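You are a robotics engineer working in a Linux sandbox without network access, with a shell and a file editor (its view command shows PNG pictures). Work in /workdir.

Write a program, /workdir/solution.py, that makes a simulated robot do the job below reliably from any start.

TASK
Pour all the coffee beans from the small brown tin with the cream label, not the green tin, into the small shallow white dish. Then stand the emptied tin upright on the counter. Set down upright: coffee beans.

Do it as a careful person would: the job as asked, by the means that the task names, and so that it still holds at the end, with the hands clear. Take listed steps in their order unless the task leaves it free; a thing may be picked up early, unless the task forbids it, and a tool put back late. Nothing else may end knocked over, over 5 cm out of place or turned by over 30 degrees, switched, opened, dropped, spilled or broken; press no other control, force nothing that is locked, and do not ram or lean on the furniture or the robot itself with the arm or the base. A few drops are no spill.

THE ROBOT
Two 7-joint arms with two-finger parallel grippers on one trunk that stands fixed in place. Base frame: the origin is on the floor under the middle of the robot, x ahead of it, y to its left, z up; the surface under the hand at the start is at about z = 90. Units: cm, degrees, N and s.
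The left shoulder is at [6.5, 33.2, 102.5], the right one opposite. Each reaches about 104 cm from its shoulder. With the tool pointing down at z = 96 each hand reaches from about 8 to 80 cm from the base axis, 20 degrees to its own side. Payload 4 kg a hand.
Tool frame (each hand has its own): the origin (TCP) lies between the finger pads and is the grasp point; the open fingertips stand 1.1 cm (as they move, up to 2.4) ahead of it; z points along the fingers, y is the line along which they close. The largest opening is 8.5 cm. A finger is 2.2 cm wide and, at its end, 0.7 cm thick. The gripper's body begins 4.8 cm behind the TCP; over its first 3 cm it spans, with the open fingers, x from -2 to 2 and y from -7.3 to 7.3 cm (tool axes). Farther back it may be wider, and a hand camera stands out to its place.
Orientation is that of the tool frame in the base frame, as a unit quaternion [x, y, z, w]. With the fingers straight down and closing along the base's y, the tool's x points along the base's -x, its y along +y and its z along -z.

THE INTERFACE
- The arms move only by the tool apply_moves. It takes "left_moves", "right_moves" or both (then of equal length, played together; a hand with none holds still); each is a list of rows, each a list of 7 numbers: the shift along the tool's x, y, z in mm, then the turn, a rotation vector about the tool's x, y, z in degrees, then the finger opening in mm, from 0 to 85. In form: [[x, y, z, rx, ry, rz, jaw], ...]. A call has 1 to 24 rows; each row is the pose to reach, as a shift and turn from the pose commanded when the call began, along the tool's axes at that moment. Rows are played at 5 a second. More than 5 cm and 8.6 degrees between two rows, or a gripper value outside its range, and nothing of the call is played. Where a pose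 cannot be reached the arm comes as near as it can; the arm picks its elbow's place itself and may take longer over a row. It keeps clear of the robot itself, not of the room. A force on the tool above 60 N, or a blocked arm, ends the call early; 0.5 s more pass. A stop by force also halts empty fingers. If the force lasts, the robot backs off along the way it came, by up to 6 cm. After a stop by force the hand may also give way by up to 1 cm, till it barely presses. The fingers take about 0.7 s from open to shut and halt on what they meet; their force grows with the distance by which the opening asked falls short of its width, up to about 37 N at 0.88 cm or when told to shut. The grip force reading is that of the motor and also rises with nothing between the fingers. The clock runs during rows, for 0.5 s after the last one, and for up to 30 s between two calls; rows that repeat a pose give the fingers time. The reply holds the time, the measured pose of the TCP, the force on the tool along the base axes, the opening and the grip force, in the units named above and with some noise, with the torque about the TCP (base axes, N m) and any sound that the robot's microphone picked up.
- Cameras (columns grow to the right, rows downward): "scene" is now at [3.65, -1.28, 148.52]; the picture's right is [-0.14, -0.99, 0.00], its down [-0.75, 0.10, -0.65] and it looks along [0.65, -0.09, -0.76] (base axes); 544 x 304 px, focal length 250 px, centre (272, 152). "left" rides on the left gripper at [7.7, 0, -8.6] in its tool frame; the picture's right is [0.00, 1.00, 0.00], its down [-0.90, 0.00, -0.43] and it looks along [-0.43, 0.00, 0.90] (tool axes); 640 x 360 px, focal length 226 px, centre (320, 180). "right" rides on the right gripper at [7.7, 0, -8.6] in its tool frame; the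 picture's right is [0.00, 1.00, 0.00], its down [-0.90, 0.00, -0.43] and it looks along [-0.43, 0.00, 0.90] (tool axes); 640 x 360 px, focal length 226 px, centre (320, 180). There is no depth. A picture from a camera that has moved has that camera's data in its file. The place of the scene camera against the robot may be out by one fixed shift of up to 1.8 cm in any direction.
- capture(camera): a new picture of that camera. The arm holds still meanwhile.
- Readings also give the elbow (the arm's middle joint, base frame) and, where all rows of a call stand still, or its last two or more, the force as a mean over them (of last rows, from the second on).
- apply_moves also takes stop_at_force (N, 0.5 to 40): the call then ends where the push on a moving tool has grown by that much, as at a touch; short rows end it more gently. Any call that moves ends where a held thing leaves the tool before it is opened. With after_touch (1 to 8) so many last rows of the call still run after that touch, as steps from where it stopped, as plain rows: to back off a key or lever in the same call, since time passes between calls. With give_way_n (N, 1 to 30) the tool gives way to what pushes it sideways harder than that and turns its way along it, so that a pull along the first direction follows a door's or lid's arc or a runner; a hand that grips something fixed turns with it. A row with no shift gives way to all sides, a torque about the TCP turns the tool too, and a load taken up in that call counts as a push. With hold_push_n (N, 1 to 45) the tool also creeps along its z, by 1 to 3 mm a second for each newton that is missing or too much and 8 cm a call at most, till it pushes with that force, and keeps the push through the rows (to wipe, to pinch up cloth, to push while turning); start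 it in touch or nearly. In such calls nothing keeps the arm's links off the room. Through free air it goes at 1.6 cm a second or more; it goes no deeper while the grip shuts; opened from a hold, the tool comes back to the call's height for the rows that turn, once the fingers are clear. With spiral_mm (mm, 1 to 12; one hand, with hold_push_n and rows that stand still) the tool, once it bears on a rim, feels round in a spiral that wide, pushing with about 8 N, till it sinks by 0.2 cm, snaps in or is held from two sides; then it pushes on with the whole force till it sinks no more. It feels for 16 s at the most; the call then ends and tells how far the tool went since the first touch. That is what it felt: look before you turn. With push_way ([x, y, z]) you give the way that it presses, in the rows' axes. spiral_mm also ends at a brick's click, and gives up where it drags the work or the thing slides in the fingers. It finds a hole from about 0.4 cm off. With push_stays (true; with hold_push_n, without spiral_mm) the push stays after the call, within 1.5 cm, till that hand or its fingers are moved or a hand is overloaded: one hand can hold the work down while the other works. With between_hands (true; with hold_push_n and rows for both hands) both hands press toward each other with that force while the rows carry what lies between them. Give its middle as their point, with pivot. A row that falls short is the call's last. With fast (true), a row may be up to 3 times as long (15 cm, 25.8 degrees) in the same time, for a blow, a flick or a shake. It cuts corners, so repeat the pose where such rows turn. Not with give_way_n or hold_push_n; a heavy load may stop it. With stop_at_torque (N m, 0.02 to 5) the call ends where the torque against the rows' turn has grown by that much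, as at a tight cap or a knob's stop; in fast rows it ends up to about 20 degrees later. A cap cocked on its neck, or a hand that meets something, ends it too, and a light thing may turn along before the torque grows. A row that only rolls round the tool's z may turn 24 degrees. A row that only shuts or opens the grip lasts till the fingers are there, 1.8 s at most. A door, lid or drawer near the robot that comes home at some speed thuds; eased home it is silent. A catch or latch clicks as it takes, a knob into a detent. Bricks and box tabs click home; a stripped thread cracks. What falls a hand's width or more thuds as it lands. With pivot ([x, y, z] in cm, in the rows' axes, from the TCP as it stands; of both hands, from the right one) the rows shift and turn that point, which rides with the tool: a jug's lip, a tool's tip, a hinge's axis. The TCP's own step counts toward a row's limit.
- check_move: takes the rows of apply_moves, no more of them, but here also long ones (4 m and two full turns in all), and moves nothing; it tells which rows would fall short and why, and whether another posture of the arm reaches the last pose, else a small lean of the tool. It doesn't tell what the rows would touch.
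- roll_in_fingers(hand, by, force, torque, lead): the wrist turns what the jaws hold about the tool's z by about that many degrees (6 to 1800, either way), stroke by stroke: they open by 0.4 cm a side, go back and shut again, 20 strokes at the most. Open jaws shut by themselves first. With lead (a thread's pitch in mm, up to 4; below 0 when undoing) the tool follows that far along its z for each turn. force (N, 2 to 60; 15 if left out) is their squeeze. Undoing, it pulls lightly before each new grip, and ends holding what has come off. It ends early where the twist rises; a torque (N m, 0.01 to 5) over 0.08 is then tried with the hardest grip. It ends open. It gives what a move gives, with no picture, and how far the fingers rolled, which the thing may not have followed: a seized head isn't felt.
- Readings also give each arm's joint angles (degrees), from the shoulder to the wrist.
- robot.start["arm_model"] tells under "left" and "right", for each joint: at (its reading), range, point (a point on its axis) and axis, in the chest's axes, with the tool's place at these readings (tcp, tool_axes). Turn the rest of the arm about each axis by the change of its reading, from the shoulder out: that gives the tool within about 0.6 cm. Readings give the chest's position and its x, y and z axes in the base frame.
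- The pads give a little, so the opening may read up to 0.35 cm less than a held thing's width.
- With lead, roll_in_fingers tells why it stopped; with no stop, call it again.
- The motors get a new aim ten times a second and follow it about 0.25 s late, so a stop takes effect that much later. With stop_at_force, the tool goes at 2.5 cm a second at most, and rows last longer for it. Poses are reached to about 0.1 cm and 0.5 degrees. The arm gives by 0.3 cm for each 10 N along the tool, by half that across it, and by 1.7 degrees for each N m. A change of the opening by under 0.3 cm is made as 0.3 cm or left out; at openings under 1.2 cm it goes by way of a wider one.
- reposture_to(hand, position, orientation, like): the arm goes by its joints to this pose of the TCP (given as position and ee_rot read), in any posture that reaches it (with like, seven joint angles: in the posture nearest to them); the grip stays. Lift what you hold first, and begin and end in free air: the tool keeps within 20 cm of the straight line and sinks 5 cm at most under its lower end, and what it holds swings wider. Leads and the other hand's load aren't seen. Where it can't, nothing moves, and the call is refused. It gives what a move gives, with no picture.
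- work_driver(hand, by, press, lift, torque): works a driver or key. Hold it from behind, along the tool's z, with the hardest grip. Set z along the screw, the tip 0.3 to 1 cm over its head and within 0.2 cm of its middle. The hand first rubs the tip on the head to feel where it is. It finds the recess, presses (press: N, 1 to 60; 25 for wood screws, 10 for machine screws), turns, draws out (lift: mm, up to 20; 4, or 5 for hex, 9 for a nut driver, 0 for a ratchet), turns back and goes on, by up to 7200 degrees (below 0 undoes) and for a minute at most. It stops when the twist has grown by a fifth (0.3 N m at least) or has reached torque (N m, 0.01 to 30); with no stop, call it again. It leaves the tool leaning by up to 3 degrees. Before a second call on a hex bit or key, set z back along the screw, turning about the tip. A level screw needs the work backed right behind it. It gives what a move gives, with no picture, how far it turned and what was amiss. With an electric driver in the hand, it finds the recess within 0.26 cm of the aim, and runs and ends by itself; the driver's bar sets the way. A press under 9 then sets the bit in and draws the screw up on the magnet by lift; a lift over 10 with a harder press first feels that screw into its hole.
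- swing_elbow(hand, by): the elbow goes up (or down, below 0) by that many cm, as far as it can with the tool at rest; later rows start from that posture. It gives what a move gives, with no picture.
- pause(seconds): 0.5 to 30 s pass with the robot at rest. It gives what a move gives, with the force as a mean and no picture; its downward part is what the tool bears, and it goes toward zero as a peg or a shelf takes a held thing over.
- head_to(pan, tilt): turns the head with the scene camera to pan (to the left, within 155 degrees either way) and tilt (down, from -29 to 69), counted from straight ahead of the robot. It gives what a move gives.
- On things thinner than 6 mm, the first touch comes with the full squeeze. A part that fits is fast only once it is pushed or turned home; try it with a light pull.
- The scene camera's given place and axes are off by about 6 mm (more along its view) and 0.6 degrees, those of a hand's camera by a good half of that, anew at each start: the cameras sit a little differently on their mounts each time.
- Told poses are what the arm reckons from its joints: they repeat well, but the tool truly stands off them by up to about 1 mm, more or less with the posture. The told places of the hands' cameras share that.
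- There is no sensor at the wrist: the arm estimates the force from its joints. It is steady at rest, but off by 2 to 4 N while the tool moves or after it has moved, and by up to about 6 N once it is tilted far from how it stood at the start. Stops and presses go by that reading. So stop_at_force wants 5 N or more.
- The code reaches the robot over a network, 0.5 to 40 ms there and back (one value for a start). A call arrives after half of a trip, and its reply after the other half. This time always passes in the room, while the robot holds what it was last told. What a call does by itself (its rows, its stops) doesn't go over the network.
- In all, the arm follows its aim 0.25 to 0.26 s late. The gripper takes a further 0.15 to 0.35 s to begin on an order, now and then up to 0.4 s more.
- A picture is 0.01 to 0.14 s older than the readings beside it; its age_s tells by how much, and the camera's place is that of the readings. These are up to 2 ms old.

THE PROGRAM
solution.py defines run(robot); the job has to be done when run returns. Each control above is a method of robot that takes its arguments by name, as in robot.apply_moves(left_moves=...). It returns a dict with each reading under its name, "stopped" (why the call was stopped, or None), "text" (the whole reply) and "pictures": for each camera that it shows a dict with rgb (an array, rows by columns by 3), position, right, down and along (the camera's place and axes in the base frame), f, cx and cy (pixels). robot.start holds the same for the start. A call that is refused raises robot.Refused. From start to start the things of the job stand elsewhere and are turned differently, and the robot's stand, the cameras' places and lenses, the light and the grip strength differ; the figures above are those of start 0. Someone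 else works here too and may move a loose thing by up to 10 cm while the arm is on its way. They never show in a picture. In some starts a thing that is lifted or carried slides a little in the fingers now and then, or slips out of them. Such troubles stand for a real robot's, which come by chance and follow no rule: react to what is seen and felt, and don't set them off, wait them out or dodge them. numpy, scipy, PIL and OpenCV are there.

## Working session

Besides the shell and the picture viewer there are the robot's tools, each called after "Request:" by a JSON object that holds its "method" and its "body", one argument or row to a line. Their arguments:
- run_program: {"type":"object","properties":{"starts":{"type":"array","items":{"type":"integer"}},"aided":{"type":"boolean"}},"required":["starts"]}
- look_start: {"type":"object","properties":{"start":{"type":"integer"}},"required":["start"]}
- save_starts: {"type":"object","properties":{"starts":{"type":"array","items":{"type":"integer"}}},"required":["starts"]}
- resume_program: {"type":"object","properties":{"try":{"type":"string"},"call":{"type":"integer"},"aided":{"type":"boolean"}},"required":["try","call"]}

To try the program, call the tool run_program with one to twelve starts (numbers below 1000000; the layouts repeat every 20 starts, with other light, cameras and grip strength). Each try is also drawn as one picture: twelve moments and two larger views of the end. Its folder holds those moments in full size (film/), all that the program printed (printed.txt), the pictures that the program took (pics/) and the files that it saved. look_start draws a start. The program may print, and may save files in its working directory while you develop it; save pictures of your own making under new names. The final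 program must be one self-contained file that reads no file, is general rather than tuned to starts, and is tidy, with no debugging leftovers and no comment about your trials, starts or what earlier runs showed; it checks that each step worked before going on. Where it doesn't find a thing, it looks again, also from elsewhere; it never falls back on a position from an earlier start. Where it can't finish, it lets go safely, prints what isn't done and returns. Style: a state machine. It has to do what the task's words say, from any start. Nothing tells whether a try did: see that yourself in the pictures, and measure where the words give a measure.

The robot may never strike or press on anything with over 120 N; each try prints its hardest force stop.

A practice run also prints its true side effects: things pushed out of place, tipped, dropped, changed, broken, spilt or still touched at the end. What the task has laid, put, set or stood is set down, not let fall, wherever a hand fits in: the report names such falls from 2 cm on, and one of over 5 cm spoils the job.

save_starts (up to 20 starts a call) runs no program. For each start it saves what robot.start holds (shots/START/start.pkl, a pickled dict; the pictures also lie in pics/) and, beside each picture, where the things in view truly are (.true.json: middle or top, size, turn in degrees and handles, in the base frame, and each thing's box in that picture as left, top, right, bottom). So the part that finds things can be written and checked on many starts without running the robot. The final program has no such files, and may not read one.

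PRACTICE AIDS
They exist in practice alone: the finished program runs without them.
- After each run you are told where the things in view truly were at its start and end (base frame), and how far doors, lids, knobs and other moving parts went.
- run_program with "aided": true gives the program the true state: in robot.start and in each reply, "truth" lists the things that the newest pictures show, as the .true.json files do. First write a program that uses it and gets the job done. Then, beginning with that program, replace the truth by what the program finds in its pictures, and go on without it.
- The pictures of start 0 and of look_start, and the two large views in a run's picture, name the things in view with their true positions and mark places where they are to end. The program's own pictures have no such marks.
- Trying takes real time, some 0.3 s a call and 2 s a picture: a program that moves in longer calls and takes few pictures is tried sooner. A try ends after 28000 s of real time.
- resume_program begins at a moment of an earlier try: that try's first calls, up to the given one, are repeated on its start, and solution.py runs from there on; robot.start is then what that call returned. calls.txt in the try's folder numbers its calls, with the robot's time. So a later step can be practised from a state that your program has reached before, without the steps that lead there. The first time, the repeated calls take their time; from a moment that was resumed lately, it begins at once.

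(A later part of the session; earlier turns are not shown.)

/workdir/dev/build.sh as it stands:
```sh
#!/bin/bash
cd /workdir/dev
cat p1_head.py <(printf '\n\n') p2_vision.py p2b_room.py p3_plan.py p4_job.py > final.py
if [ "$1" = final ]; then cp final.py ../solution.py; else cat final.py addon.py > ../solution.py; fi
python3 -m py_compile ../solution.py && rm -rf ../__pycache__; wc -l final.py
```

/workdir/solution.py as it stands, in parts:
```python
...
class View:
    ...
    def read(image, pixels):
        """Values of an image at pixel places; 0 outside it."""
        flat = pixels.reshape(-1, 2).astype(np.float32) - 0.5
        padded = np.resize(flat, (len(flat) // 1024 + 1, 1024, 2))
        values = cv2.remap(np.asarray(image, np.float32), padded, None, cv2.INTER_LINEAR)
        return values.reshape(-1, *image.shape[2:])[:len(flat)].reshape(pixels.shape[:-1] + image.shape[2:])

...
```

```bash
cd /workdir && sed -n 520,1000p solution.py
```

```text
    def resting_place(self, grip, start, urgent):
        """The stands on the way to a free place for the tin, from which the open hand can back away."""
        def cost(stand):
            gap = self.room.gaps(above(stand, 0), TIN_RADIUS)
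            crowding = max(5 - gap, 0) ** 2 + max(self.room.front + 7 - stand[0], 0) ** 2
            way = (0.6 if urgent else 0.1) * (np.linalg.norm(stand[:2] - start[:2]) + abs(stand[2] - start[2]) / 10)
            return self.cost(approach(grip, stand)) + crowding + way

        if cost(start) < 3:
            return start[None]
        stands = ranked((cost(stand), stand) for stand in start + grid(span(12, 3), span(12, 3), span(25, 25)))
        routes = [(cost, *self.route(grip, start, stand)) for cost, stand in stands[:3]]
        return min(routes, key=lambda route: route[0] + route[1])[2]


# ---------------------------------------------------------------- moving

class Body:
    """The robot's arms and cameras, with its newest readings."""

    def __init__(self, robot):
        self.robot, self.readings = robot, robot.start
        self.jaw, self.wood = dict.fromkeys(SIDES, OPEN), {}

    def pose(self, side):
        return tool_pose(self.readings, side)

    def width(self, side):
        return self.readings[side + "_width"]

    def look(self, camera):
        """A new view. Each camera keeps the counter's colour from its first look, which is from high above."""
        view = View(self.robot.capture(camera=camera)["pictures"][camera], self.readings, self.wood.get(camera))
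        self.wood[camera] = view.wood
        return view

    def rows(self, side, path):
        position, rotation = self.pose(side)
        turns = Rotation.from_matrix(rotation.T @ path[1]).as_rotvec(degrees=True)
        rows = np.column_stack([10 * (path[0] - position) @ rotation, turns, np.full(len(turns), self.jaw[side])])
        return {side + "_moves": rows.tolist()}

    def arrived(self, side, pose):
        position, rotation = self.pose(side)
        return (not self.readings["stopped"] and np.linalg.norm(position - pose[0]) < 0.8
                and Rotation.from_matrix(rotation.T @ pose[1]).magnitude() < np.radians(4))

    def can_follow(self, side, path):
        path = refined(joined(self.pose(side), path), 3, 8)
        steps = np.linspace(0, len(path[0]) - 1, 25).round().astype(int)[1:]
        return "every row is in reach" in self.robot.check_move(**self.rows(side, part(path, steps)))["text"]

    def follow(self, side, path, step=2.0, angle=5.0, **options):
        """Move along a path, or to a pose, by at most `step` and `angle` a row; True if the hand got there."""
        path = refined(joined(self.pose(side), path), step, angle)
        for first in range(1, len(path[0]), 24):
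            stretch = part(path, slice(first, first + 24))
            self.readings = self.robot.apply_moves(**self.rows(side, stretch), **options)
            if not self.arrived(side, part(stretch, -1)):
                return False
        return True

    def shift(self, side, offset, **options):
        position, rotation = self.pose(side)
        return self.follow(side, (position + offset, rotation), **options)

    def swing(self, side, wrist, pose):
        """Move the empty hand through free air to a pose, with the elbow up; True if it got there."""
        try:
            self.readings = self.robot.reposture_to(
                hand=side, position=pose[0].tolist(), orientation=Rotation.from_matrix(pose[1]).as_quat().tolist(),
                like=joint_angles(side, wrist, pose)[0].clip(-170, 170).tolist())
        except self.robot.Refused:
            return False
        return self.arrived(side, pose)

    def raise_elbow(self, side):
        """Bring the elbow back to the top if it has begun to wander round, which the upper arm's twist tells."""
        if abs(self.readings[side + "_joint angles"][2]) > 15:
            self.readings = self.robot.swing_elbow(hand=side, by=30.0)

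    def set_jaw(self, side, opening):
        self.jaw[side] = opening
        self.readings = self.robot.apply_moves(**{side + "_moves": [[0, 0, 0, 0, 0, 0, opening]] * 3})


# ---------------------------------------------------------------- the job

class Job:
    """The state machine. Each state is a method that returns the next state, or None at the end.

    survey > inspect > verify > plan > get_ready > reach > grasp > lift > carry > aim > pour > check_empty
    > right > set_down > lower > let_go > verify > report

    A tin that has slid in the fingers is set down and taken again; a thing that has moved is found again.
    """

    LOOKOUTS = ((41, 24, 121, -10, 50), (46, 36, 122, -25, 55), (36, 16, 126, 0, 50))    # for the left hand
    PARKED = (36, 56, 122, -35, 55)
    AIMING = (35, 60)                               # the tilts of the tin at which the hand stops to look
    POURING = (80, 100, 110, 120, 130)
    RIGHTING = (95, 65, 50, 35, 0)
    VISITS, REGRIPS = 10, 4                         # how often a state is entered, and the tin retaken, at most

    def __init__(self, robot):
        self.body, self.room = Body(robot), Room()
        self.visits, self.troubles = Counter(), []
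        self.tin = self.dish = self.view = None
        self.misses, self.dish_seen = 0, False
        self.options, self.failed_headings = [], []
        self.side, self.stands, self.pour_way, self.aimed_at = "left", None, None, None
        self.grip, self.bias, self.tilt = GRIP, np.zeros(4), 0
        self.poured = self.emptied = self.heaped = self.standing = False

    def run(self):
        for side in SIDES:
            self.room.add(View(self.body.readings["pictures"][side], self.body.readings))
        state = self.survey
        while state:
            self.visits[state.__name__] += 1
            try:
                if self.visits[state.__name__] > self.VISITS:
                    state = self.give_up(f"the step '{state.__name__}' kept failing")
                else:
                    state = state()
            except self.body.robot.Refused as refusal:
                state = self.give_up(f"a move was refused ({refusal})")

    def give_up(self, trouble):
        """The state in which to wind up; each further trouble cuts the way of letting go shorter."""
        self.troubles.append(trouble)
        self.visits.clear()
        if self.body.jaw[self.side] == OPEN or len(self.troubles) > 3:
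            return self.report
        return (self.right, self.lower, self.let_go)[len(self.troubles) - 1] if self.holds() else self.let_go

    # ------------------------------------------------ finding the tin and the dish

    def survey(self):
        """Look over the counter with both hands, each time from another place."""
        lookout = self.LOOKOUTS[(self.visits["survey"] - 1) % len(self.LOOKOUTS)]
        for side in sorted(SIDES, key=lambda side: abs(self.body.pose(side)[0][1])):
            self.body.swing(side, WRIST_DOWN, mirrored(side, lookout))
        views = [self.body.look(side) for side in SIDES]
        for view in views:
            self.room.add(view)
        self.tin = surest(find_tin(view) for view in views)
        if not self.poured:
            self.dish = surest(find_dish(view, self.room.front) for view in views)
            self.dish_seen = self.dish is not None
        self.misses = self.misses + 1 if self.tin is None or self.dish is None else 0
        if self.misses == len(self.LOOKOUTS):
            return self.give_up("no standing tin was found" if self.tin is None else "the dish wasn't found")
        return self.survey if self.misses else self.inspect

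    def inspect(self):
        """Look down on the tin from close by, to be sure of it and to see the gaps round it."""
        self.side = "left" if self.tin[1] > -8 else "right"
        over = np.array([max(self.tin[0] - 10, 40), self.tin[1], COUNTER + 21])
        heading = np.degrees(np.arctan2(self.tin[1] - SIDES[self.side] * SHOULDER[1], self.tin[0]))
        if self.park_idle_hand() and self.body.swing(self.side, WRIST_DOWN, (over, tool_frame(heading, 60))):
            return self.verify
        return self.survey

    def plan(self):
        """Choose the arm, the grasp and the way to pour."""
        self.room.settle(self.tin, self.dish)
        self.options = ranked(job for side in SIDES
                              for job in Planner(self.room, side).jobs(self.tin, self.dish, self.failed_headings))
        return self.get_ready

    # ------------------------------------------------ taking the tin

    def get_ready(self):
        """Bring the hand over the starting point of the best plan that its arm can follow all the way."""
        for _, self.side, self.stands, self.pour_way in self.options[:8]:
            way_in = approach(GRIP, self.stands[0])
            if (self.park_idle_hand() and self.body.swing(self.side, WRIST_UP, part(way_in, 0))
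                    and self.body.can_follow(self.side, joined(way_in, self.delivery(GRIP)))):
                return self.reach
        self.failed_headings += {stands[0, 2] for _, _, stands, _ in self.options[:8]}
        return self.survey

    def reach(self):
        """Bring the open fingers round the tin, and look for it again before each leg."""
        heading = self.stands[0, 2]
        for leg in (1, 2):
            expected = self.tin
            if not self.look_at_tin() or np.linalg.norm(self.tin - expected) > 2:
                return self.withdraw
            pose = part(approach(GRIP, np.append(self.tin, heading)), leg)
            if not self.body.follow(self.side, pose, stop_at_force=12):
                self.failed_headings.append(heading)
                return self.withdraw
        return self.grasp

    def withdraw(self):
        """Take the open hand back and up, to look again."""
        self.back_off()
        return self.survey

    def grasp(self):
        """Close the fingers, and learn how the camera sees the tin in a grip that is known."""
        self.standing = False
        self.body.set_jaw(self.side, 0)
        position, rotation = pose = self.body.pose(self.side)
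        known = np.append((above(self.tin, TIN_HEIGHT) - position) @ rotation * [1, 0, 1], GRIP[3])
        seen, score = find_grip(self.body.look(self.side), pose, known, may_turn=False)
        self.bias = (seen - known).clip(-1, 1)
        self.grip = seen - self.bias
        if self.holds() and score > 0.4:
            return self.lift
        self.failed_headings.append(self.stands[0, 2])
        return self.let_go

    # ------------------------------------------------ carrying and pouring

    def lift(self):
        """Raise the tin a little, and choose the way to the dish as things stand now."""
        self.body.follow(self.side, upright(self.grip, self.stand(), CARRY), step=1.0)
        if not self.watch():
            return self.let_go
        if self.badly_held():
            return self.set_down
        self.room.settle(self.tin, self.dish)
        planner = Planner(self.room, self.side)
        pours = planner.pours(self.grip, self.dish)
        for _, self.stands, self.pour_way in planner.deliveries(self.grip, self.stand(), self.dish, pours):
            if self.body.can_follow(self.side, self.delivery(self.grip)):
                self.aimed_at = self.dish
                return self.carry
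        return self.set_down

    def carry(self):
        """Take the tin to the side of the dish, a stretch at a time."""
        for stand in stretches(self.stands):
            self.body.raise_elbow(self.side)
            arrived = self.body.follow(self.side, upright(self.grip, stand, CARRY))
            if not self.watch():
                return self.let_go
            if self.badly_held():
                return self.set_down
            if not arrived or self.dish_moved():
                return self.lift
        return self.aim

    def aim(self):
        """Tip the tin as far as it keeps its beans, and make sure that the dish is under its lip."""
        self.dish_seen = False
        for tilt in self.AIMING:
            self.aimed_at = self.dish
            arrived = self.tip_to(tilt)
            if not self.watch():
                return self.let_go
            if not arrived or self.dish_moved() or self.badly_held():
                return self.right
        if not self.dish_seen:
            self.look_from_afar()
        return self.pour if self.dish_seen and not self.dish_moved() else self.right

    def pour(self):
        """Tip the tin on, slowly and by stages, with its lip low over the dish."""
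        self.aimed_at = self.dish
        for tilt in self.POURING:
            arrived = self.tip_to(tilt, step=0.4, angle=1.2)
            if not self.watch():
                return self.let_go
            if not arrived or self.dish_moved():
                return self.right
        self.poured = True
        return self.check_empty

    def check_empty(self):
        """Look into the tipped tin, and rock it while beans still show."""
        self.emptied = not beans_in_tin(self.view, self.body.pose(self.side), self.grip + self.bias)
        if self.emptied or self.visits["check_empty"] > 3:
            return self.right
        for tilt in (self.tilt - 15, self.tilt):
            self.tip_to(tilt)
        return self.check_empty if self.watch() else self.let_go

    def right(self):
        """Bring the tin back upright, and see on the way whether beans lie in the dish."""
        for tilt in self.RIGHTING:
            if tilt < self.tilt:
                arrived = self.tip_to(tilt)
                if not self.watch():
                    return self.let_go
                if not arrived:
                    return self.right
        if self.poured or self.troubles or not self.dish_seen or self.badly_held():
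            return self.set_down
        return self.lift

    # ------------------------------------------------ standing the tin on the counter

    def set_down(self):
        """Take the tin over a free place on the counter."""
        self.room.settle(self.tin, self.dish)
        stands = Planner(self.room, self.side).resting_place(self.grip, self.stand(), urgent=self.badly_held())
        for stand in stretches(stands):
            self.body.raise_elbow(self.side)
            dish = self.dish
            arrived = self.body.follow(self.side, upright(self.grip, stand, CARRY))
            if not self.watch():
                return self.let_go
            if not arrived or np.linalg.norm(self.dish - dish) > 3:
                return self.set_down
        return self.lower

    def lower(self):
        """Lower the tin till it bears on the counter: where that is expected, or twice at the same height."""
        touches = []
        for _ in range(3):
            stand = self.stand()
            self.body.follow(self.side, upright(self.grip, stand, max(self.height(), 1.0)))
            self.body.follow(self.side, upright(self.grip, stand, -2.0), step=0.25, stop_at_force=7)
            if not self.holds():
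                return self.let_go
            if self.body.readings["stopped"]:
                touches.append(self.height())
                if touches[-1] < 1.0 or any(abs(touches[-1] - touch) < 0.3 for touch in touches[:-1]):
                    return self.let_go
            self.body.shift(self.side, UP)
        return self.set_down

    def let_go(self):
        """Open the fingers and take the hand clear."""
        self.tin, self.tilt = self.stand()[:2], 0
        self.body.set_jaw(self.side, OPEN)
        if self.body.width(self.side) < 2 * TIN_RADIUS + 0.6:
            return self.let_go
        self.back_off()
        return self.verify

    def verify(self):
        """See that the tin stands on the counter; go on to take it if it still has to be poured."""
        self.standing = self.look_at_tin()
        if self.poured and not self.heaped:
            self.look_from_afar()
        if self.troubles or (self.standing and self.poured):
            return self.report
        return self.plan if self.standing and self.dish_seen else self.survey

    def report(self):
        """Say how the job ended."""
        checks = ((self.emptied, "the tin wasn't seen to be empty"), (self.heaped, "no beans were seen in the dish"),
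                  (self.standing, "the tin wasn't seen to stand on the counter"))
        undone = [text for done, text in checks if not done]
        if undone:
            print("Not done: " + "; ".join(undone + self.troubles) + ".")
        else:
            print("Done: the beans are in the dish and the empty tin stands on the counter.")

    # ------------------------------------------------ what the states ask and share

    def holds(self):
        return self.body.jaw[self.side] == 0 and abs(self.body.width(self.side) - 2 * TIN_RADIUS + 0.4) < 0.7

    def badly_held(self):
        """Whether the tin has slid so far that it is better set down and taken again."""
        ahead, _, up = tool_frame(0, GRIP[3]) @ (self.grip - GRIP)[:3]
        slid = abs(up) > 1.3 or abs(ahead) > 1.6 or abs(self.grip[3] - GRIP[3]) > 20
        return slid and self.visits["grasp"] <= self.REGRIPS

    def dish_moved(self):
        return np.linalg.norm(self.dish - self.aimed_at) > 3

    def rim(self):
        """The middle of the held tin's rim."""
        position, rotation = self.body.pose(self.side)
        return position + rotation @ self.grip[:3]

    def height(self):
        """How high the upright tin hangs over the counter."""
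        return self.rim()[2] - TIN_HEIGHT - COUNTER

    def stand(self):
        """Where the upright tin hangs, and the hand's heading."""
        along = self.body.pose(self.side)[1][:, 2]
        return np.append(self.rim()[:2], np.degrees(np.arctan2(along[1], along[0])))

    def delivery(self, grip):
        """The chosen path to the dish and through the pour."""
        return joined(upright(grip, self.stands, CARRY), pouring(grip, self.dish, self.pour_way, LIP_PATH[:, 0]))

    def look_at_tin(self):
        """Find the standing tin again with the working hand's camera; False if it isn't seen."""
        view = self.body.look(self.side)
        self.room.add(view)
        self.look_at_dish(view)
        tin, score = find_tin(view, self.tin)
        found = score > (LIKELY if np.linalg.norm(tin - self.tin) < 2 else SURE)
        if found:
            self.tin = tin
        return found

    def look_at_dish(self, view):
        """Note whether this view shows the dish and beans in it; take its place from a good view, or if it moved."""
        dish, score = find_dish(view, self.room.front, self.dish)
        moved = np.linalg.norm(dish - self.dish) > 3
        offset = view.position - above(dish, DISH_HEIGHT)
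        near_and_steep = 0.8 * np.linalg.norm(offset[:2]) < offset[2] < 35
        if score > (SURE if moved else LIKELY):
            self.dish_seen = True
            self.heaped = self.heaped or (self.poured and beans_in_dish(view, dish))
        if score > SURE and (moved or near_and_steep):
            self.dish = dish

    def look_from_afar(self):
        """Look at the dish with the idle hand's camera and the head's."""
        for camera in (other(self.side), "scene"):
            self.look_at_dish(self.body.look(camera))

    def watch(self):
        """See how the tin sits in the fingers and where the dish is; False if the tin is lost."""
        if not self.holds():
            return False
        self.view, pose, last = self.body.look(self.side), self.body.pose(self.side), self.grip + self.bias
        seen, score = find_grip(self.view, pose, last)
        if score > max(grip_scores(self.view, pose, last[None])[0] + 0.2, LIKELY):
            self.grip, last = seen - self.bias, seen
        if self.tilt < 90:                          # beyond that the camera is too low to tell the dish's rim
            outline = [held_rings(pose, last[None], TIN_RADIUS + 0.3, depth)[0] for depth in (0, TIN_HEIGHT)]
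            self.view.open[self.view.within(np.vstack(outline))] = 0
            self.look_at_dish(self.view)
        return True

    def tip_to(self, tilt, step=1.5, angle=4.5):
        """Tip the tin along the path of the pour, either way; True if it got there."""
        self.body.raise_elbow(self.side)
        tilts = np.linspace(self.tilt, tilt, int(abs(tilt - self.tilt) / 4) + 2)
        path = pouring(self.grip, self.aimed_at, self.pour_way, tilts)
        arrived = self.body.follow(self.side, part(path, slice(1, None)), step, angle)
        likeness = (path[1] * self.body.pose(self.side)[1]).sum((1, 2))
        self.tilt = tilt if arrived else tilts[np.argmax(likeness)]
        return arrived

    def park_idle_hand(self):
        idle = other(self.side)
        pose = mirrored(idle, self.PARKED)
        return self.body.arrived(idle, pose) or self.body.swing(idle, WRIST_DOWN, pose)

    def back_off(self):
        """Draw the open hand back from the tin, then up."""
        position, rotation = self.body.pose(self.side)
        ahead = (np.append(self.tin, position[2]) - position) @ rotation[:, 2]
        if position[2] < COUNTER + 13:
            self.body.shift(self.side, -np.clip(STAND_OFF - ahead, 0, STAND_OFF) * rotation[:, 2], step=1.5)
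        self.body.shift(self.side, max(COUNTER + 18 - self.body.pose(self.side)[0][2], 0) * UP)


def other(side):
    return "right" if side == "left" else "left"


def mirrored(side, place):
    """A pose (x, y, z, heading, dip) that is given for the left hand, for either hand."""
    x, y, z, heading, dip = place
    return np.array([x, SIDES[side] * y, z], float), tool_frame(SIDES[side] * heading, dip)


def surest(findings):
    """The place of the finding with the best score, or None if it isn't sure."""
    place, score = max(findings, key=lambda finding: finding[1])
    return place if score > SURE else None


def stretches(stands, length=12, angle=25):
    """Stands along a route, no more than this far apart."""
    for start, end in zip(stands, stands[1:]):
        size = max(np.linalg.norm(end[:2] - start[:2]) / length, abs(end[2] - start[2]) / angle)
        yield from np.linspace(start, end, int(size) + 2)[1:]


def run(robot):
    Job(robot).run()
```

```bash
cd /workdir/dev && sed -i "s# <(printf '\\\\n\\\\n')##" build.sh && cat build.sh && ./build.sh final && sed -n 94,104p ../solution.py && python3 - <<'E'
import re
s=open('/workdir/solution.py').read()
print('triple blanks:', len(re.findall(r'\n\n\n\n',s)), 'max line', max(map(len,s.splitlines())))
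print([w for w in ('open(','truth','pickle','imwrite','import os','start 0') if w in s])
E
```

```text
#!/bin/bash
cd /workdir/dev
cat p1_head.py p2_vision.py p2b_room.py p3_plan.py p4_job.py > final.py
if [ "$1" = final ]; then cp final.py ../solution.py; else cat final.py addon.py > ../solution.py; fi
python3 -m py_compile ../solution.py && rm -rf ../__pycache__; wc -l final.py
995 final.py
    """Balls (x, y, z, radius) in the base frame that cover a hand and its forearm."""
    position, rotation = tool_pose(reply, side)
    balls = hand_balls(reply[side + "_width"])
    balls[:, :3] = position + balls[:, :3] @ rotation.T
    forearm = np.linspace(position - 31 * rotation[:, 2], reply[side + "_elbow"], 8)
    return np.vstack([balls, np.column_stack([forearm, np.full(8, 5.5)])])


# ---------------------------------------------------------------- seeing

class View:
triple blanks: 0 max line 117
[]
```

Request:
{"method": "run_program", "body": {
  "starts": [100,101,102,103,104,105,106,107,108,109]
}}

```text
start 100: the program ran to its end; ended at 111 s after 63 calls; force stops 0; side effects: none; picture: runs/020_start100/film.png
truly, at the start (base frame, cm): coffee bean cup middle [60.4, 32.8, 93.5], turned 156.0 degrees; butter dish middle [50.1, 1.4, 91.2], turned 177.0 degrees; main counter top [72.5, 50.0, 90.0], turned 180.0 degrees; ground coffee tin middle [70.0, -4.0, 94.0], turned -90.0 degrees; teaspoon middle [67.0, -17.0, 90.4], turned -176.0 degrees; orange half middle [69.5, 21.5, 91.7], turned 180.0 degrees
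truly, at the end (base frame, cm): coffee bean cup middle [57.9, 14.8, 93.5], turned 156.0 degrees; butter dish middle [50.1, 1.4, 91.2], turned 177.0 degrees; orange half middle [69.5, 21.5, 91.7], turned 180.0 degrees; orange half middle [77.6, 23.8, 91.7], turned 180.0 degrees; ground coffee tin middle [70.0, -4.0, 94.0], turned -90.0 degrees; orange half middle [85.5, 20.5, 91.7], turned 180.0 degrees; juice glass middle [85.0, 39.0, 95.4], turned 180.0 degrees; grounds cup middle [88.5, 5.0, 94.6], turned -90.0 degrees; citrus press middle [85.5, 39.0, 100.2], turned -90.0 degrees; coffee mill middle [90.0, 5.0, 105.2], turned -90.0 degrees; coffee mill crank middle [89.0, -1.5, 111.1], turned to 0.0 degrees (shut 0.0, open 360.0); coffee mug middle [68.1, -51.2, 94.8], turned -140.0 degrees; teaspoon middle [67.0, -17.0, 90.4], turned -176.0 degrees
truly, parts that move: waffle iron switch turns from -8 (shut) to 8 (open) degrees: -8 at the start, -8 to -8 on the way, -8 at the end; junk drawer slides from 0 (shut) to 421 (open) mm: 0 at the start, 0 to 0 on the way, 0 at the end; waffle iron lid turns from 0 (shut) to 100 (open) degrees: -0 at the start, -0 to -0 on the way, -0 at the end; citrus press lever turns from 0 (shut) to 100 (open) degrees: 100 at the start, 100 to 100 on the way, 100 at the end; tea drawer slides from 0 (shut) to 421 (open) mm: 0 at the start, 0 to 0 on the way, 0 at the end; coffee mill crank turns from 0 (shut) to 360 (open) degrees: 0 at the start, 0 to 0 on the way, 0 at the end
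Done: the beans are in the dish and the empty tin stands on the counter.

start 101: the program ran to its end; ended at 105 s after 59 calls; force stops 0; side effects: none; picture: runs/020_start101/film.png
truly, at the start (base frame, cm): coffee bean cup middle [50.8, 18.5, 93.5], turned 144.0 degrees; butter dish middle [47.3, -5.5, 91.2], turned 68.0 degrees; main counter top [67.5, 50.0, 90.0], turned 180.0 degrees; orange half middle [64.5, 21.5, 91.7], turned 180.0 degrees; teaspoon middle [62.0, -17.0, 90.4], turned -176.0 degrees; ground coffee tin middle [65.0, -4.0, 94.0], turned -90.0 degrees; orange half middle [72.6, 23.8, 91.7], turned 180.0 degrees
truly, at the end (base frame, cm): coffee bean cup middle [56.7, 3.7, 93.5], turned 148.0 degrees; butter dish middle [47.3, -5.5, 91.2], turned 68.0 degrees; main counter top [67.5, 50.0, 90.0], turned 180.0 degrees; orange half middle [64.5, 21.5, 91.7], turned 180.0 degrees; ground coffee tin middle [65.0, -4.0, 94.0], turned -90.0 degrees; coffee mill crank middle [84.0, -1.5, 111.1], turned to 0.0 degrees (shut 0.0, open 360.0); orange half middle [80.5, 20.5, 91.7], turned 180.0 degrees; coffee mill middle [85.0, 5.0, 105.2], turned -90.0 degrees; grounds cup middle [83.5, 5.0, 94.6], turned -90.0 degrees; teaspoon middle [62.0, -17.0, 90.4], turned -176.0 degrees; tea drawer middle [60.3, -8.9, 74.5], slid to 0.0 (shut 0.0, open 42.1); coffee mug middle [63.1, -51.2, 94.8], turned -140.0 degrees; citrus press middle [80.5, 39.0, 100.2], turned -90.0 degrees; coffee filter basket middle [77.8, -23.0, 112.7], turned -90.0 degrees; coffee carafe middle [75.6, -23.0, 100.0], turned 180.0 degrees
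truly, parts that move: coffee maker switch turns from -8 (shut) to 8 (open) degrees: -8 at the start, -8 to -8 on the way, -8 at the end; coffee mill crank turns from 0 (shut) to 360 (open) degrees: 0 at the start, 0 to 0 on the way, 0 at the end; junk drawer slides from 0 (shut) to 421 (open) mm: 0 at the start, 0 to 0 on the way, 0 at the end; tea drawer slides from 0 (shut) to 421 (open) mm: 0 at the start, 0 to 0 on the way, 0 at the end; waffle iron switch turns from -8 (shut) to 8 (open) degrees: -8 at the start, -8 to -8 on the way, -8 at the end
Done: the beans are in the dish and the empty tin stands on the counter.

start 102: the program ran to its end; ended at 108 s after 64 calls; force stops 0; side effects: none; picture: runs/020_start102/film.png
truly, at the start (base frame, cm): coffee bean cup middle [65.6, 2.5, 93.5], turned -143.0 degrees; butter dish middle [46.7, 1.8, 91.2], turned -13.0 degrees; main counter top [72.5, 45.0, 90.0], turned 180.0 degrees; ground coffee tin middle [70.0, -9.0, 94.0], turned -90.0 degrees; orange half middle [69.5, 16.5, 91.7], turned 180.0 degrees; teaspoon middle [67.0, -22.0, 90.4], turned -176.0 degrees
truly, at the end (base frame, cm): coffee bean cup middle [58.2, -8.7, 93.5], turned 146.0 degrees; butter dish middle [46.7, 1.8, 91.2], turned -13.0 degrees; ground coffee tin middle [70.0, -9.0, 94.0], turned -90.0 degrees; orange half middle [69.5, 16.5, 91.7], turned 180.0 degrees; teaspoon middle [67.0, -22.0, 90.4], turned -176.0 degrees; coffee mill crank middle [89.0, -6.5, 111.1], turned to 0.0 degrees (shut 0.0, open 360.0); orange half middle [77.6, 18.8, 91.7], turned 180.0 degrees; grounds cup middle [88.5, 0.0, 94.6], turned -90.0 degrees; coffee mill middle [90.0, 0.0, 105.2], turned -90.0 degrees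; tea drawer middle [65.3, -13.9, 74.5], slid to 0.0 (shut 0.0, open 42.1); coffee filter basket middle [82.8, -28.0, 112.7], turned -90.0 degrees; coffee carafe middle [80.6, -28.0, 100.0], turned 180.0 degrees; coffee mug middle [68.1, -56.2, 94.8], turned -140.0 degrees; coffee maker shower arm middle [86.1, -30.9, 120.3], turned to 0.0 degrees (shut 0.0, open 80.0); lid middle [99.0, -15.0, 110.1], turned -90.0 degrees; shelf stable milk carton middle [99.0, -15.0, 100.1], turned -90.0 degrees
truly, parts that move: coffee mill crank turns from 0 (shut) to 360 (open) degrees: 0 at the start, 0 to 0 on the way, 0 at the end; tea drawer slides from 0 (shut) to 421 (open) mm: 0 at the start, 0 to 0 on the way, 0 at the end; coffee maker switch turns from -8 (shut) to 8 (open) degrees: -8 at the start, -8 to -8 on the way, -8 at the end; coffee maker shower arm turns from 0 (shut) to 80 (open) degrees: 0 at the start, 0 to 0 on the way, 0 at the end
Done: the beans are in the dish and the empty tin stands on the counter.

start 103: the program ran to its end; ended at 107 s after 63 calls; force stops 0; side effects: none; picture: runs/020_start103/film.png
truly, at the start (base frame, cm): coffee bean cup middle [58.7, 19.3, 93.5], turned -102.0 degrees; butter dish middle [48.7, -7.2, 91.2], turned -50.0 degrees; main counter top [72.5, 45.0, 90.0], turned 180.0 degrees; orange half middle [69.5, 16.5, 91.7], turned 180.0 degrees; teaspoon middle [67.0, -22.0, 90.4], turned -176.0 degrees; ground coffee tin middle [70.0, -9.0, 94.0], turned -90.0 degrees
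truly, at the end (base frame, cm): coffee bean cup middle [60.8, -0.8, 93.5], turned -106.0 degrees; butter dish middle [48.7, -7.2, 91.2], turned -50.0 degrees; main counter top [72.5, 45.0, 90.0], turned 180.0 degrees; orange half middle [69.5, 16.5, 91.7], turned 180.0 degrees; ground coffee tin middle [70.0, -9.0, 94.0], turned -90.0 degrees; orange half middle [85.5, 15.5, 91.7], turned 180.0 degrees; coffee mill crank middle [89.0, -6.5, 111.1], turned to 0.0 degrees (shut 0.0, open 360.0); grounds cup middle [88.5, 0.0, 94.6], turned -90.0 degrees; coffee mill middle [90.0, 0.0, 105.2], turned -90.0 degrees; teaspoon middle [67.0, -22.0, 90.4], turned -176.0 degrees; tea drawer middle [65.3, -13.9, 74.5], slid to 0.0 (shut 0.0, open 42.1); citrus press middle [85.5, 34.0, 100.2], turned -90.0 degrees; coffee filter basket middle [82.8, -28.0, 112.7], turned -90.0 degrees; coffee carafe middle [80.6, -28.0, 100.0], turned 180.0 degrees; coffee mug middle [68.1, -56.2, 94.8], turned -140.0 degrees
truly, parts that move: waffle iron switch turns from -8 (shut) to 8 (open) degrees: -8 at the start, -8 to -8 on the way, -8 at the end; junk drawer slides from 0 (shut) to 421 (open) mm: 0 at the start, 0 to 0 on the way, 0 at the end; waffle iron lid turns from 0 (shut) to 100 (open) degrees: -0 at the start, -0 to -0 on the way, -0 at the end; tea drawer slides from 0 (shut) to 421 (open) mm: 0 at the start, 0 to 0 on the way, 0 at the end; coffee mill crank turns from 0 (shut) to 360 (open) degrees: 0 at the start, 0 to 0 on the way, 0 at the end
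Done: the beans are in the dish and the empty tin stands on the counter.

start 104: the program ran to its end; ended at 123 s after 74 calls; force stops 0; side effects: none; picture: runs/020_start104/film.png
truly, at the start (base frame, cm): coffee bean cup middle [53.0, 24.6, 93.5], turned 109.0 degrees; butter dish middle [47.9, -18.0, 91.2], turned -99.0 degrees; main counter top [72.5, 50.0, 90.0], turned 180.0 degrees; teaspoon middle [67.0, -17.0, 90.4], turned -176.0 degrees; ground coffee tin middle [70.0, -4.0, 94.0], turned -90.0 degrees; orange half middle [69.5, 21.5, 91.7], turned 180.0 degrees
truly, at the end (base frame, cm): coffee bean cup middle [57.9, -8.5, 93.5], turned -11.0 degrees; butter dish middle [47.9, -18.0, 91.2], turned -99.0 degrees; main counter top [72.5, 50.0, 90.0], turned 180.0 degrees; ground coffee tin middle [70.0, -4.0, 94.0], turned -90.0 degrees; teaspoon middle [67.0, -17.0, 90.4], turned -176.0 degrees; orange half middle [69.5, 21.5, 91.7], turned 180.0 degrees; coffee mill crank middle [89.0, -1.5, 111.1], turned to 0.0 degrees (shut 0.0, open 360.0); coffee filter basket middle [82.8, -23.0, 112.7], turned -90.0 degrees; coffee carafe middle [80.6, -23.0, 100.0], turned 180.0 degrees; tea drawer middle [65.3, -8.9, 74.5], slid to 0.0 (shut 0.0, open 42.1); grounds cup middle [88.5, 5.0, 94.6], turned -90.0 degrees; coffee mill middle [90.0, 5.0, 105.2], turned -90.0 degrees; coffee maker shower arm middle [86.1, -25.9, 120.3], turned to 0.0 degrees (shut 0.0, open 80.0); coffee maker middle [84.0, -30.0, 104.5], turned -90.0 degrees; coffee mug middle [68.1, -51.2, 94.8], turned -140.0 degrees; coffee maker switch middle [74.2, -39.0, 92.0], turned to -8.0 degrees (shut -8.0, open 8.0)
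truly, parts that move: tea drawer slides from 0 (shut) to 421 (open) mm: 0 at the start, 0 to 0 on the way, 0 at the end; junk drawer slides from 0 (shut) to 421 (open) mm: 0 at the start, 0 to 0 on the way, 0 at the end; coffee mill crank turns from 0 (shut) to 360 (open) degrees: 0 at the start, 0 to 0 on the way, 0 at the end; coffee maker switch turns from -8 (shut) to 8 (open) degrees: -8 at the start, -8 to -8 on the way, -8 at the end; coffee maker shower arm turns from 0 (shut) to 80 (open) degrees: 0 at the start, 0 to 0 on the way, 0 at the end
Done: the beans are in the dish and the empty tin stands on the counter.

start 105: the program ran to its end; ended at 108 s after 63 calls; force stops 0; side effects: none; picture: runs/020_start105/film.png
truly, at the start (base frame, cm): coffee bean cup middle [55.1, 14.1, 93.5], turned 63.0 degrees; butter dish middle [46.8, -24.0, 91.2], turned 3.0 degrees; main counter top [72.5, 45.0, 90.0], turned 180.0 degrees; ground coffee tin middle [70.0, -9.0, 94.0], turned -90.0 degrees; orange half middle [69.5, 16.5, 91.7], turned 180.0 degrees; orange half middle [77.6, 18.8, 91.7], turned 180.0 degrees; teaspoon middle [67.0, -22.0, 90.4], turned -176.0 degrees; coffee mill crank middle [89.0, -6.5, 111.1], turned to 0.0 degrees (shut 0.0, open 360.0)
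truly, at the end (base frame, cm): coffee bean cup middle [56.9, -15.3, 93.5], turned 89.0 degrees; butter dish middle [46.8, -24.0, 91.2], turned 3.0 degrees; ground coffee tin middle [70.0, -9.0, 94.0], turned -90.0 degrees; teaspoon middle [67.0, -22.0, 90.4], turned -176.0 degrees; coffee filter basket middle [82.8, -28.0, 112.7], turned -90.0 degrees; coffee carafe middle [80.6, -28.0, 100.0], turned 180.0 degrees; coffee mill crank middle [89.0, -6.5, 111.1], turned to 0.0 degrees (shut 0.0, open 360.0); tea drawer middle [65.3, -13.9, 74.5], slid to 0.0 (shut 0.0, open 42.1); grounds cup middle [88.5, 0.0, 94.6], turned -90.0 degrees; coffee mill middle [90.0, 0.0, 105.2], turned -90.0 degrees; orange half middle [77.6, 18.8, 91.7], turned 180.0 degrees; coffee maker shower arm middle [86.1, -30.9, 120.3], turned to 0.0 degrees (shut 0.0, open 80.0); coffee maker middle [84.0, -35.0, 104.5], turned -90.0 degrees; orange half middle [85.5, 15.5, 91.7], turned 180.0 degrees; coffee mug middle [68.1, -56.2, 94.8], turned -140.0 degrees; coffee maker switch middle [74.2, -44.0, 92.0], turned to -8.0 degrees (shut -8.0, open 8.0)
truly, parts that move: coffee mill crank turns from 0 (shut) to 360 (open) degrees: 0 at the start, 0 to 0 on the way, 0 at the end; citrus press lever turns from 0 (shut) to 100 (open) degrees: 100 at the start, 100 to 100 on the way, 100 at the end; junk drawer slides from 0 (shut) to 421 (open) mm: 0 at the start, 0 to 0 on the way, 0 at the end; tea drawer slides from 0 (shut) to 421 (open) mm: 0 at the start, 0 to 0 on the way, 0 at the end; coffee maker switch turns from -8 (shut) to 8 (open) degrees: -8 at the start, -8 to -8 on the way, -8 at the end; coffee maker shower arm turns from 0 (shut) to 80 (open) degrees: 0 at the start, 0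 to 0 on the way, 0 at the end
Done: the beans are in the dish and the empty tin stands on the counter.

start 106: the program ran to its end; ended at 113 s after 66 calls; force stops 0; side effects: none; picture: runs/020_start106/film.png
truly, at the start (base frame, cm): coffee bean cup middle [40.6, 8.8, 93.5], turned 11.0 degrees; butter dish middle [49.8, -22.6, 91.2], turned -72.0 degrees; main counter top [67.5, 45.0, 90.0], turned 180.0 degrees; ground coffee tin middle [65.0, -9.0, 94.0], turned -90.0 degrees; orange half middle [64.5, 16.5, 91.7], turned 180.0 degrees; coffee mill crank middle [84.0, -6.5, 111.1], turned to 0.0 degrees (shut 0.0, open 360.0); orange half middle [72.6, 18.8, 91.7], turned 180.0 degrees; teaspoon middle [62.0, -22.0, 90.4], turned -176.0 degrees; coffee mill middle [85.0, 0.0, 105.2], turned -90.0 degrees; grounds cup middle [83.5, 0.0, 94.6], turned -90.0 degrees; coffee filter basket middle [77.8, -28.0, 112.7], turned -90.0 degrees
truly, at the end (base frame, cm): coffee bean cup middle [40.7, -37.9, 93.5], turned 9.0 degrees; butter dish middle [49.8, -22.6, 91.2], turned -72.0 degrees; main counter top [67.5, 45.0, 90.0], turned 180.0 degrees; teaspoon middle [62.0, -22.0, 90.4], turned -176.0 degrees; ground coffee tin middle [65.0, -9.0, 94.0], turned -90.0 degrees; coffee maker switch middle [69.2, -44.0, 92.0], turned to -8.0 degrees (shut -8.0, open 8.0); coffee mug middle [63.1, -56.2, 94.8], turned -140.0 degrees; coffee carafe middle [75.6, -28.0, 100.0], turned 180.0 degrees; coffee filter basket middle [77.8, -28.0, 112.7], turned -90.0 degrees; coffee maker tank middle [79.0, -44.2, 102.2], turned -90.0 degrees; coffee maker middle [79.0, -35.0, 104.5], turned -90.0 degrees; coffee maker shower arm middle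 [81.1, -30.9, 120.3], turned to 0.0 degrees (shut 0.0, open 80.0); tea drawer middle [60.3, -13.9, 74.5], slid to 0.0 (shut 0.0, open 42.1)
truly, parts that move: coffee mill crank turns from 0 (shut) to 360 (open) degrees: 0 at the start, 0 to 0 on the way, 0 at the end; coffee maker shower arm turns from 0 (shut) to 80 (open) degrees: 0 at the start, 0 to 0 on the way, 0 at the end; tea drawer slides from 0 (shut) to 421 (open) mm: 0 at the start, 0 to 0 on the way, 0 at the end; junk drawer slides from 0 (shut) to 421 (open) mm: 0 at the start, 0 to 0 on the way, 0 at the end; coffee maker switch turns from -8 (shut) to 8 (open) degrees: -8 at the start, -8 to -8 on the way, -8 at the end
Done: the beans are in the dish and the empty tin stands on the counter.

start 107: the program ran to its end; ended at 115 s after 68 calls; force stops 0; side effects: none; picture: runs/020_start107/film.png
truly, at the start (base frame, cm): coffee bean cup middle [58.8, 27.5, 93.5], turned 136.0 degrees; butter dish middle [51.3, -5.4, 91.2], turned 130.0 degrees; main counter top [72.5, 50.0, 90.0], turned -180.0 degrees; ground coffee tin middle [70.0, -4.0, 94.0], turned -90.0 degrees; teaspoon middle [67.0, -17.0, 90.4], turned -176.0 degrees
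truly, at the end (base frame, cm): coffee bean cup middle [61.3, 6.5, 93.5], turned 138.0 degrees; butter dish middle [51.3, -5.4, 91.2], turned 130.0 degrees; main counter top [72.5, 50.0, 90.0], turned -180.0 degrees; orange half middle [69.5, 21.5, 91.7], turned -180.0 degrees; ground coffee tin middle [70.0, -4.0, 94.0], turned -90.0 degrees; orange half middle [85.5, 20.5, 91.7], turned -180.0 degrees; coffee mill crank middle [89.0, -1.5, 111.1], turned to 0.0 degrees (shut 0.0, open 360.0); grounds cup middle [88.5, 5.0, 94.6], turned -90.0 degrees; coffee mill middle [90.0, 5.0, 105.2], turned -90.0 degrees; teaspoon middle [67.0, -17.0, 90.4], turned -176.0 degrees; citrus press middle [85.5, 39.0, 100.2], turned -90.0 degrees; tea drawer middle [65.3, -8.9, 74.5], slid to 0.0 (shut 0.0, open 42.1); coffee filter basket middle [82.8, -23.0, 112.7], turned -90.0 degrees; coffee mug middle [68.1, -51.2, 94.8], turned -140.0 degrees; coffee carafe middle [80.6, -23.0, 100.0], turned -180.0 degrees
truly, parts that move: waffle iron switch turns from -8 (shut) to 8 (open) degrees: -8 at the start, -8 to -8 on the way, -8 at the end; junk drawer slides from 0 (shut) to 421 (open) mm: 0 at the start, 0 to 0 on the way, 0 at the end; waffle iron lid turns from 0 (shut) to 100 (open) degrees: -0 at the start, -0 to -0 on the way, -0 at the end; citrus press lever turns from 0 (shut) to 100 (open) degrees: 100 at the start, 100 to 100 on the way, 100 at the end; tea drawer slides from 0 (shut) to 421 (open) mm: 0 at the start, 0 to 0 on the way, 0 at the end; coffee mill crank turns from 0 (shut) to 360 (open) degrees: 0 at the start, 0 to 0 on the way, 0 at the end; coffee maker switch turns from -8 (shut) to 8 (open) degrees: -8 at the start, -8 to -8 on the way, -8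 at the end
Done: the beans are in the dish and the empty tin stands on the counter.

start 108: the program ran to its end; ended at 113 s after 59 calls; force stops 0; side effects: none; picture: runs/020_start108/film.png
truly, at the start (base frame, cm): coffee bean cup middle [71.8, 1.0, 93.5], turned -18.0 degrees; butter dish middle [47.2, -18.0, 91.2], turned -84.0 degrees; main counter top [72.5, 45.0, 90.0], turned 180.0 degrees; waffle iron switch middle [72.0, 61.5, 92.8], turned to -8.0 degrees (shut -8.0, open 8.0); waffle iron lid middle [83.7, 59.0, 98.9], turned to -0.0 degrees (shut 0.0, open 100.0); toaster browning dial middle [70.2, 83.0, 93.8], turned to 100.0 degrees (shut 0.0, open 250.0); teaspoon middle [67.0, -22.0, 90.4], turned -176.0 degrees; waffle iron middle [83.9, 59.0, 94.3], turned -90.0 degrees
truly, at the end (base frame, cm): coffee bean cup middle [56.0, -5.5, 93.5], turned -23.0 degrees; butter dish middle [47.2, -18.0, 91.2], turned -84.0 degrees; ground coffee tin middle [70.0, -9.0, 94.0], turned -90.0 degrees; orange half middle [69.5, 16.5, 91.7], turned 180.0 degrees; teaspoon middle [67.0, -22.0, 90.4], turned -176.0 degrees; orange half middle [77.6, 18.8, 91.7], turned 180.0 degrees; coffee mill crank middle [89.0, -6.5, 111.1], turned to 0.0 degrees (shut 0.0, open 360.0); tea drawer middle [65.3, -13.9, 74.5], slid to 0.0 (shut 0.0, open 42.1); grounds cup middle [88.5, 0.0, 94.6], turned -90.0 degrees; coffee mill middle [90.0, 0.0, 105.2], turned -90.0 degrees; orange half middle [85.5, 15.5, 91.7], turned 180.0 degrees; coffee filter basket middle [82.8, -28.0, 112.7], turned -90.0 degrees; coffee carafe middle [80.6, -28.0, 100.0], turned 180.0 degrees
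truly, parts that move: waffle iron switch turns from -8 (shut) to 8 (open) degrees: -8 at the start, -8 to -8 on the way, -8 at the end; waffle iron lid turns from 0 (shut) to 100 (open) degrees: -0 at the start, -0 to -0 on the way, -0 at the end; toaster browning dial turns from 0 (shut) to 250 (open) degrees: 100 at the start, 100 to 100 on the way, 100 at the end; coffee mill crank turns from 0 (shut) to 360 (open) degrees: 0 at the start, 0 to 0 on the way, 0 at the end; tea drawer slides from 0 (shut) to 421 (open) mm: 0 at the start, 0 to 0 on the way, 0 at the end; coffee maker shower arm turns from 0 (shut) to 80 (open) degrees: 0 at the start, 0 to 0 on the way, 0 at the end; coffee maker switch turns from -8 (shut) to 8 (open) degrees: -8 at the start, -8 to -8 on the way, -8 at the end
Done: the beans are in the dish and the empty tin stands on the counter.

start 109: the program ran to its end; ended at 123 s after 67 calls; force stops 0; side effects: none; picture: runs/020_start109/film.png
truly, at the start (base frame, cm): coffee bean cup middle [65.2, -3.6, 93.5], turned -45.0 degrees; butter dish middle [44.9, 1.0, 91.2], turned 59.0 degrees; main counter top [72.5, 40.0, 90.0], turned 180.0 degrees; ground coffee tin middle [70.0, -14.0, 94.0], turned -90.0 degrees; teaspoon middle [67.0, -27.0, 90.4], turned -176.0 degrees; orange half middle [69.5, 11.5, 91.7], turned 180.0 degrees
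truly, at the end (base frame, cm): coffee bean cup middle [58.5, 0.0, 93.5], turned 40.0 degrees; butter dish middle [44.9, 1.0, 91.2], turned 59.0 degrees; main counter top [72.5, 40.0, 90.0], turned 180.0 degrees; ground coffee tin middle [70.0, -14.0, 94.0], turned -90.0 degrees; orange half middle [69.5, 11.5, 91.7], turned 180.0 degrees; teaspoon middle [67.0, -27.0, 90.4], turned -176.0 degrees; coffee mill crank middle [89.0, -11.5, 111.1], turned to 0.0 degrees (shut 0.0, open 360.0); orange half middle [77.6, 13.8, 91.7], turned 180.0 degrees; grounds cup middle [88.5, -5.0, 94.6], turned -90.0 degrees; coffee mill middle [90.0, -5.0, 105.2], turned -90.0 degrees; tea drawer middle [65.3, -18.9, 74.5], slid to 0.0 (shut 0.0, open 42.1); coffee filter basket middle [82.8, -33.0, 112.7], turned -90.0 degrees; coffee carafe middle [80.6, -33.0, 100.0], turned 180.0 degrees; orange half middle [85.5, 10.5, 91.7], turned 180.0 degrees; coffee maker shower arm middle [86.1, -35.9, 120.3], turned to 0.0 degrees (shut 0.0, open 80.0); lid middle [99.0, -20.0, 110.1], turned -90.0 degrees
truly, parts that move: coffee mill crank turns from 0 (shut) to 360 (open) degrees: 0 at the start, 0 to 0 on the way, 0 at the end; tea drawer slides from 0 (shut) to 421 (open) mm: 0 at the start, 0 to 0 on the way, 0 at the end; coffee maker shower arm turns from 0 (shut) to 80 (open) degrees: 0 at the start, 0 to 0 on the way, 0 at the end
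Done: the beans are in the dish and the empty tin stands on the counter.
```

```bash
cd /workdir/runs/020_start100 && ls . film pics | head -90 && python3 -c "
from PIL import Image; import glob
for f in ['film.png']+sorted(glob.glob('film/*.png'))[-3:]: print(f, Image.open(f).size)"
```

```text
.:
calls.txt
film
film.png
pics
printed.txt
solution.py

film:
00_0s.png
01_18s.png
02_25s.png
03_41s.png
04_47s.png
05_59s.png
06_65s.png
07_77s.png
08_84s.png
09_97s.png
10_102s.png
11_111s.png

pics:
000_left.json
000_left.png
000_right.json
000_right.png
000_scene.json
000_scene.png
005_left.json
005_left.png
006_right.json
006_right.png
010_left.json
010_left.png
014_left.json
014_left.png
017_left.json
017_left.png
021_left.json
021_left.png
023_left.json
023_left.png
026_left.json
026_left.png
029_left.json
029_left.png
031_left.json
031_left.png
034_left.json
034_left.png
038_left.json
038_left.png
042_left.json
042_left.png
045_left.json
045_left.png
048_left.json
048_left.png
050_left.json
050_left.png
054_left.json
054_left.png
056_left.json
056_left.png
058_left.json
058_left.png
061_left.json
061_left.png
064_left.json
064_left.png
068_left.json
068_left.png
071_left.json
071_left.png
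079_left.json
079_left.png
film.png (1280, 1000)
film/09_97s.png (640, 400)
film/10_102s.png (640, 400)
film/11_111s.png (640, 400)
```

View /workdir/runs/020_start100/film.png

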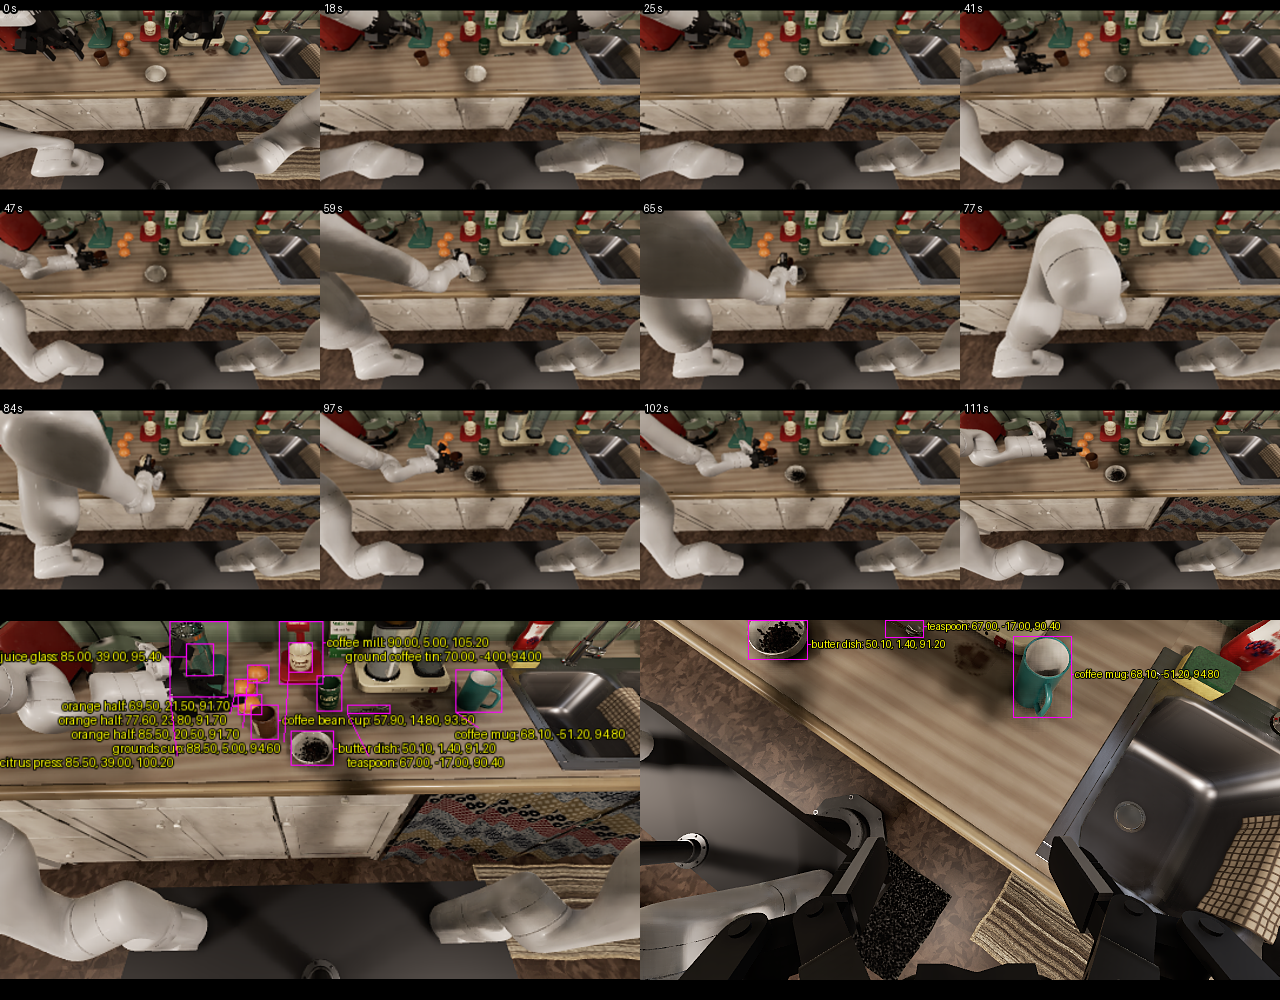

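```bash
cd /workdir/dev && sed -n 1,200p ../runs/020_start100/calls.txt | cut -c1-90 | tail -50; cat ../runs/020_start100/pics/079_left.json | head -c 600
```

```text
14 47.2 s apply_moves
15 47.2 s capture
16 48.7 s apply_moves
17 48.8 s capture
18 49.6 s check_move
19 51.3 s apply_moves
20 51.4 s capture
21 53.6 s apply_moves
22 53.6 s capture
23 56.5 s apply_moves
24 56.5 s capture
25 59.0 s apply_moves
26 59.0 s capture
27 60.4 s swing_elbow
28 64.5 s apply_moves
29 64.5 s capture
30 66.3 s swing_elbow
31 70.5 s apply_moves
32 70.5 s capture
33 72.2 s swing_elbow
34 74.6 s apply_moves
35 74.6 s capture
36 77.5 s apply_moves
37 77.5 s capture
38 80.4 s apply_moves
39 80.5 s capture
40 81.8 s swing_elbow
41 84.1 s apply_moves
42 84.2 s capture
43 86.9 s apply_moves
44 86.9 s capture
45 89.0 s apply_moves
46 89.0 s capture
47 91.0 s apply_moves
48 91.0 s capture
49 92.4 s swing_elbow
50 94.8 s apply_moves
51 94.8 s capture
52 96.9 s swing_elbow
53 98.0 s apply_moves
54 98.0 s capture
55 99.8 s swing_elbow
56 100.9 s apply_moves
57 100.9 s capture
58 102.2 s apply_moves
59 105.9 s apply_moves
60 107.4 s apply_moves
61 109.2 s apply_moves
62 110.9 s apply_moves
63 110.9 s capture
{"position": [50.48, 23.72, 118.48], "right": [-0.7634, -0.6459, -0.0037], "down": [-0.4808, 0.572, -0.6646], "along": [0.4314, -0.5055, -0.7472], "f": 225.5, "cx": 320.0, "cy": 180.0, "age_s": 0.097}
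```

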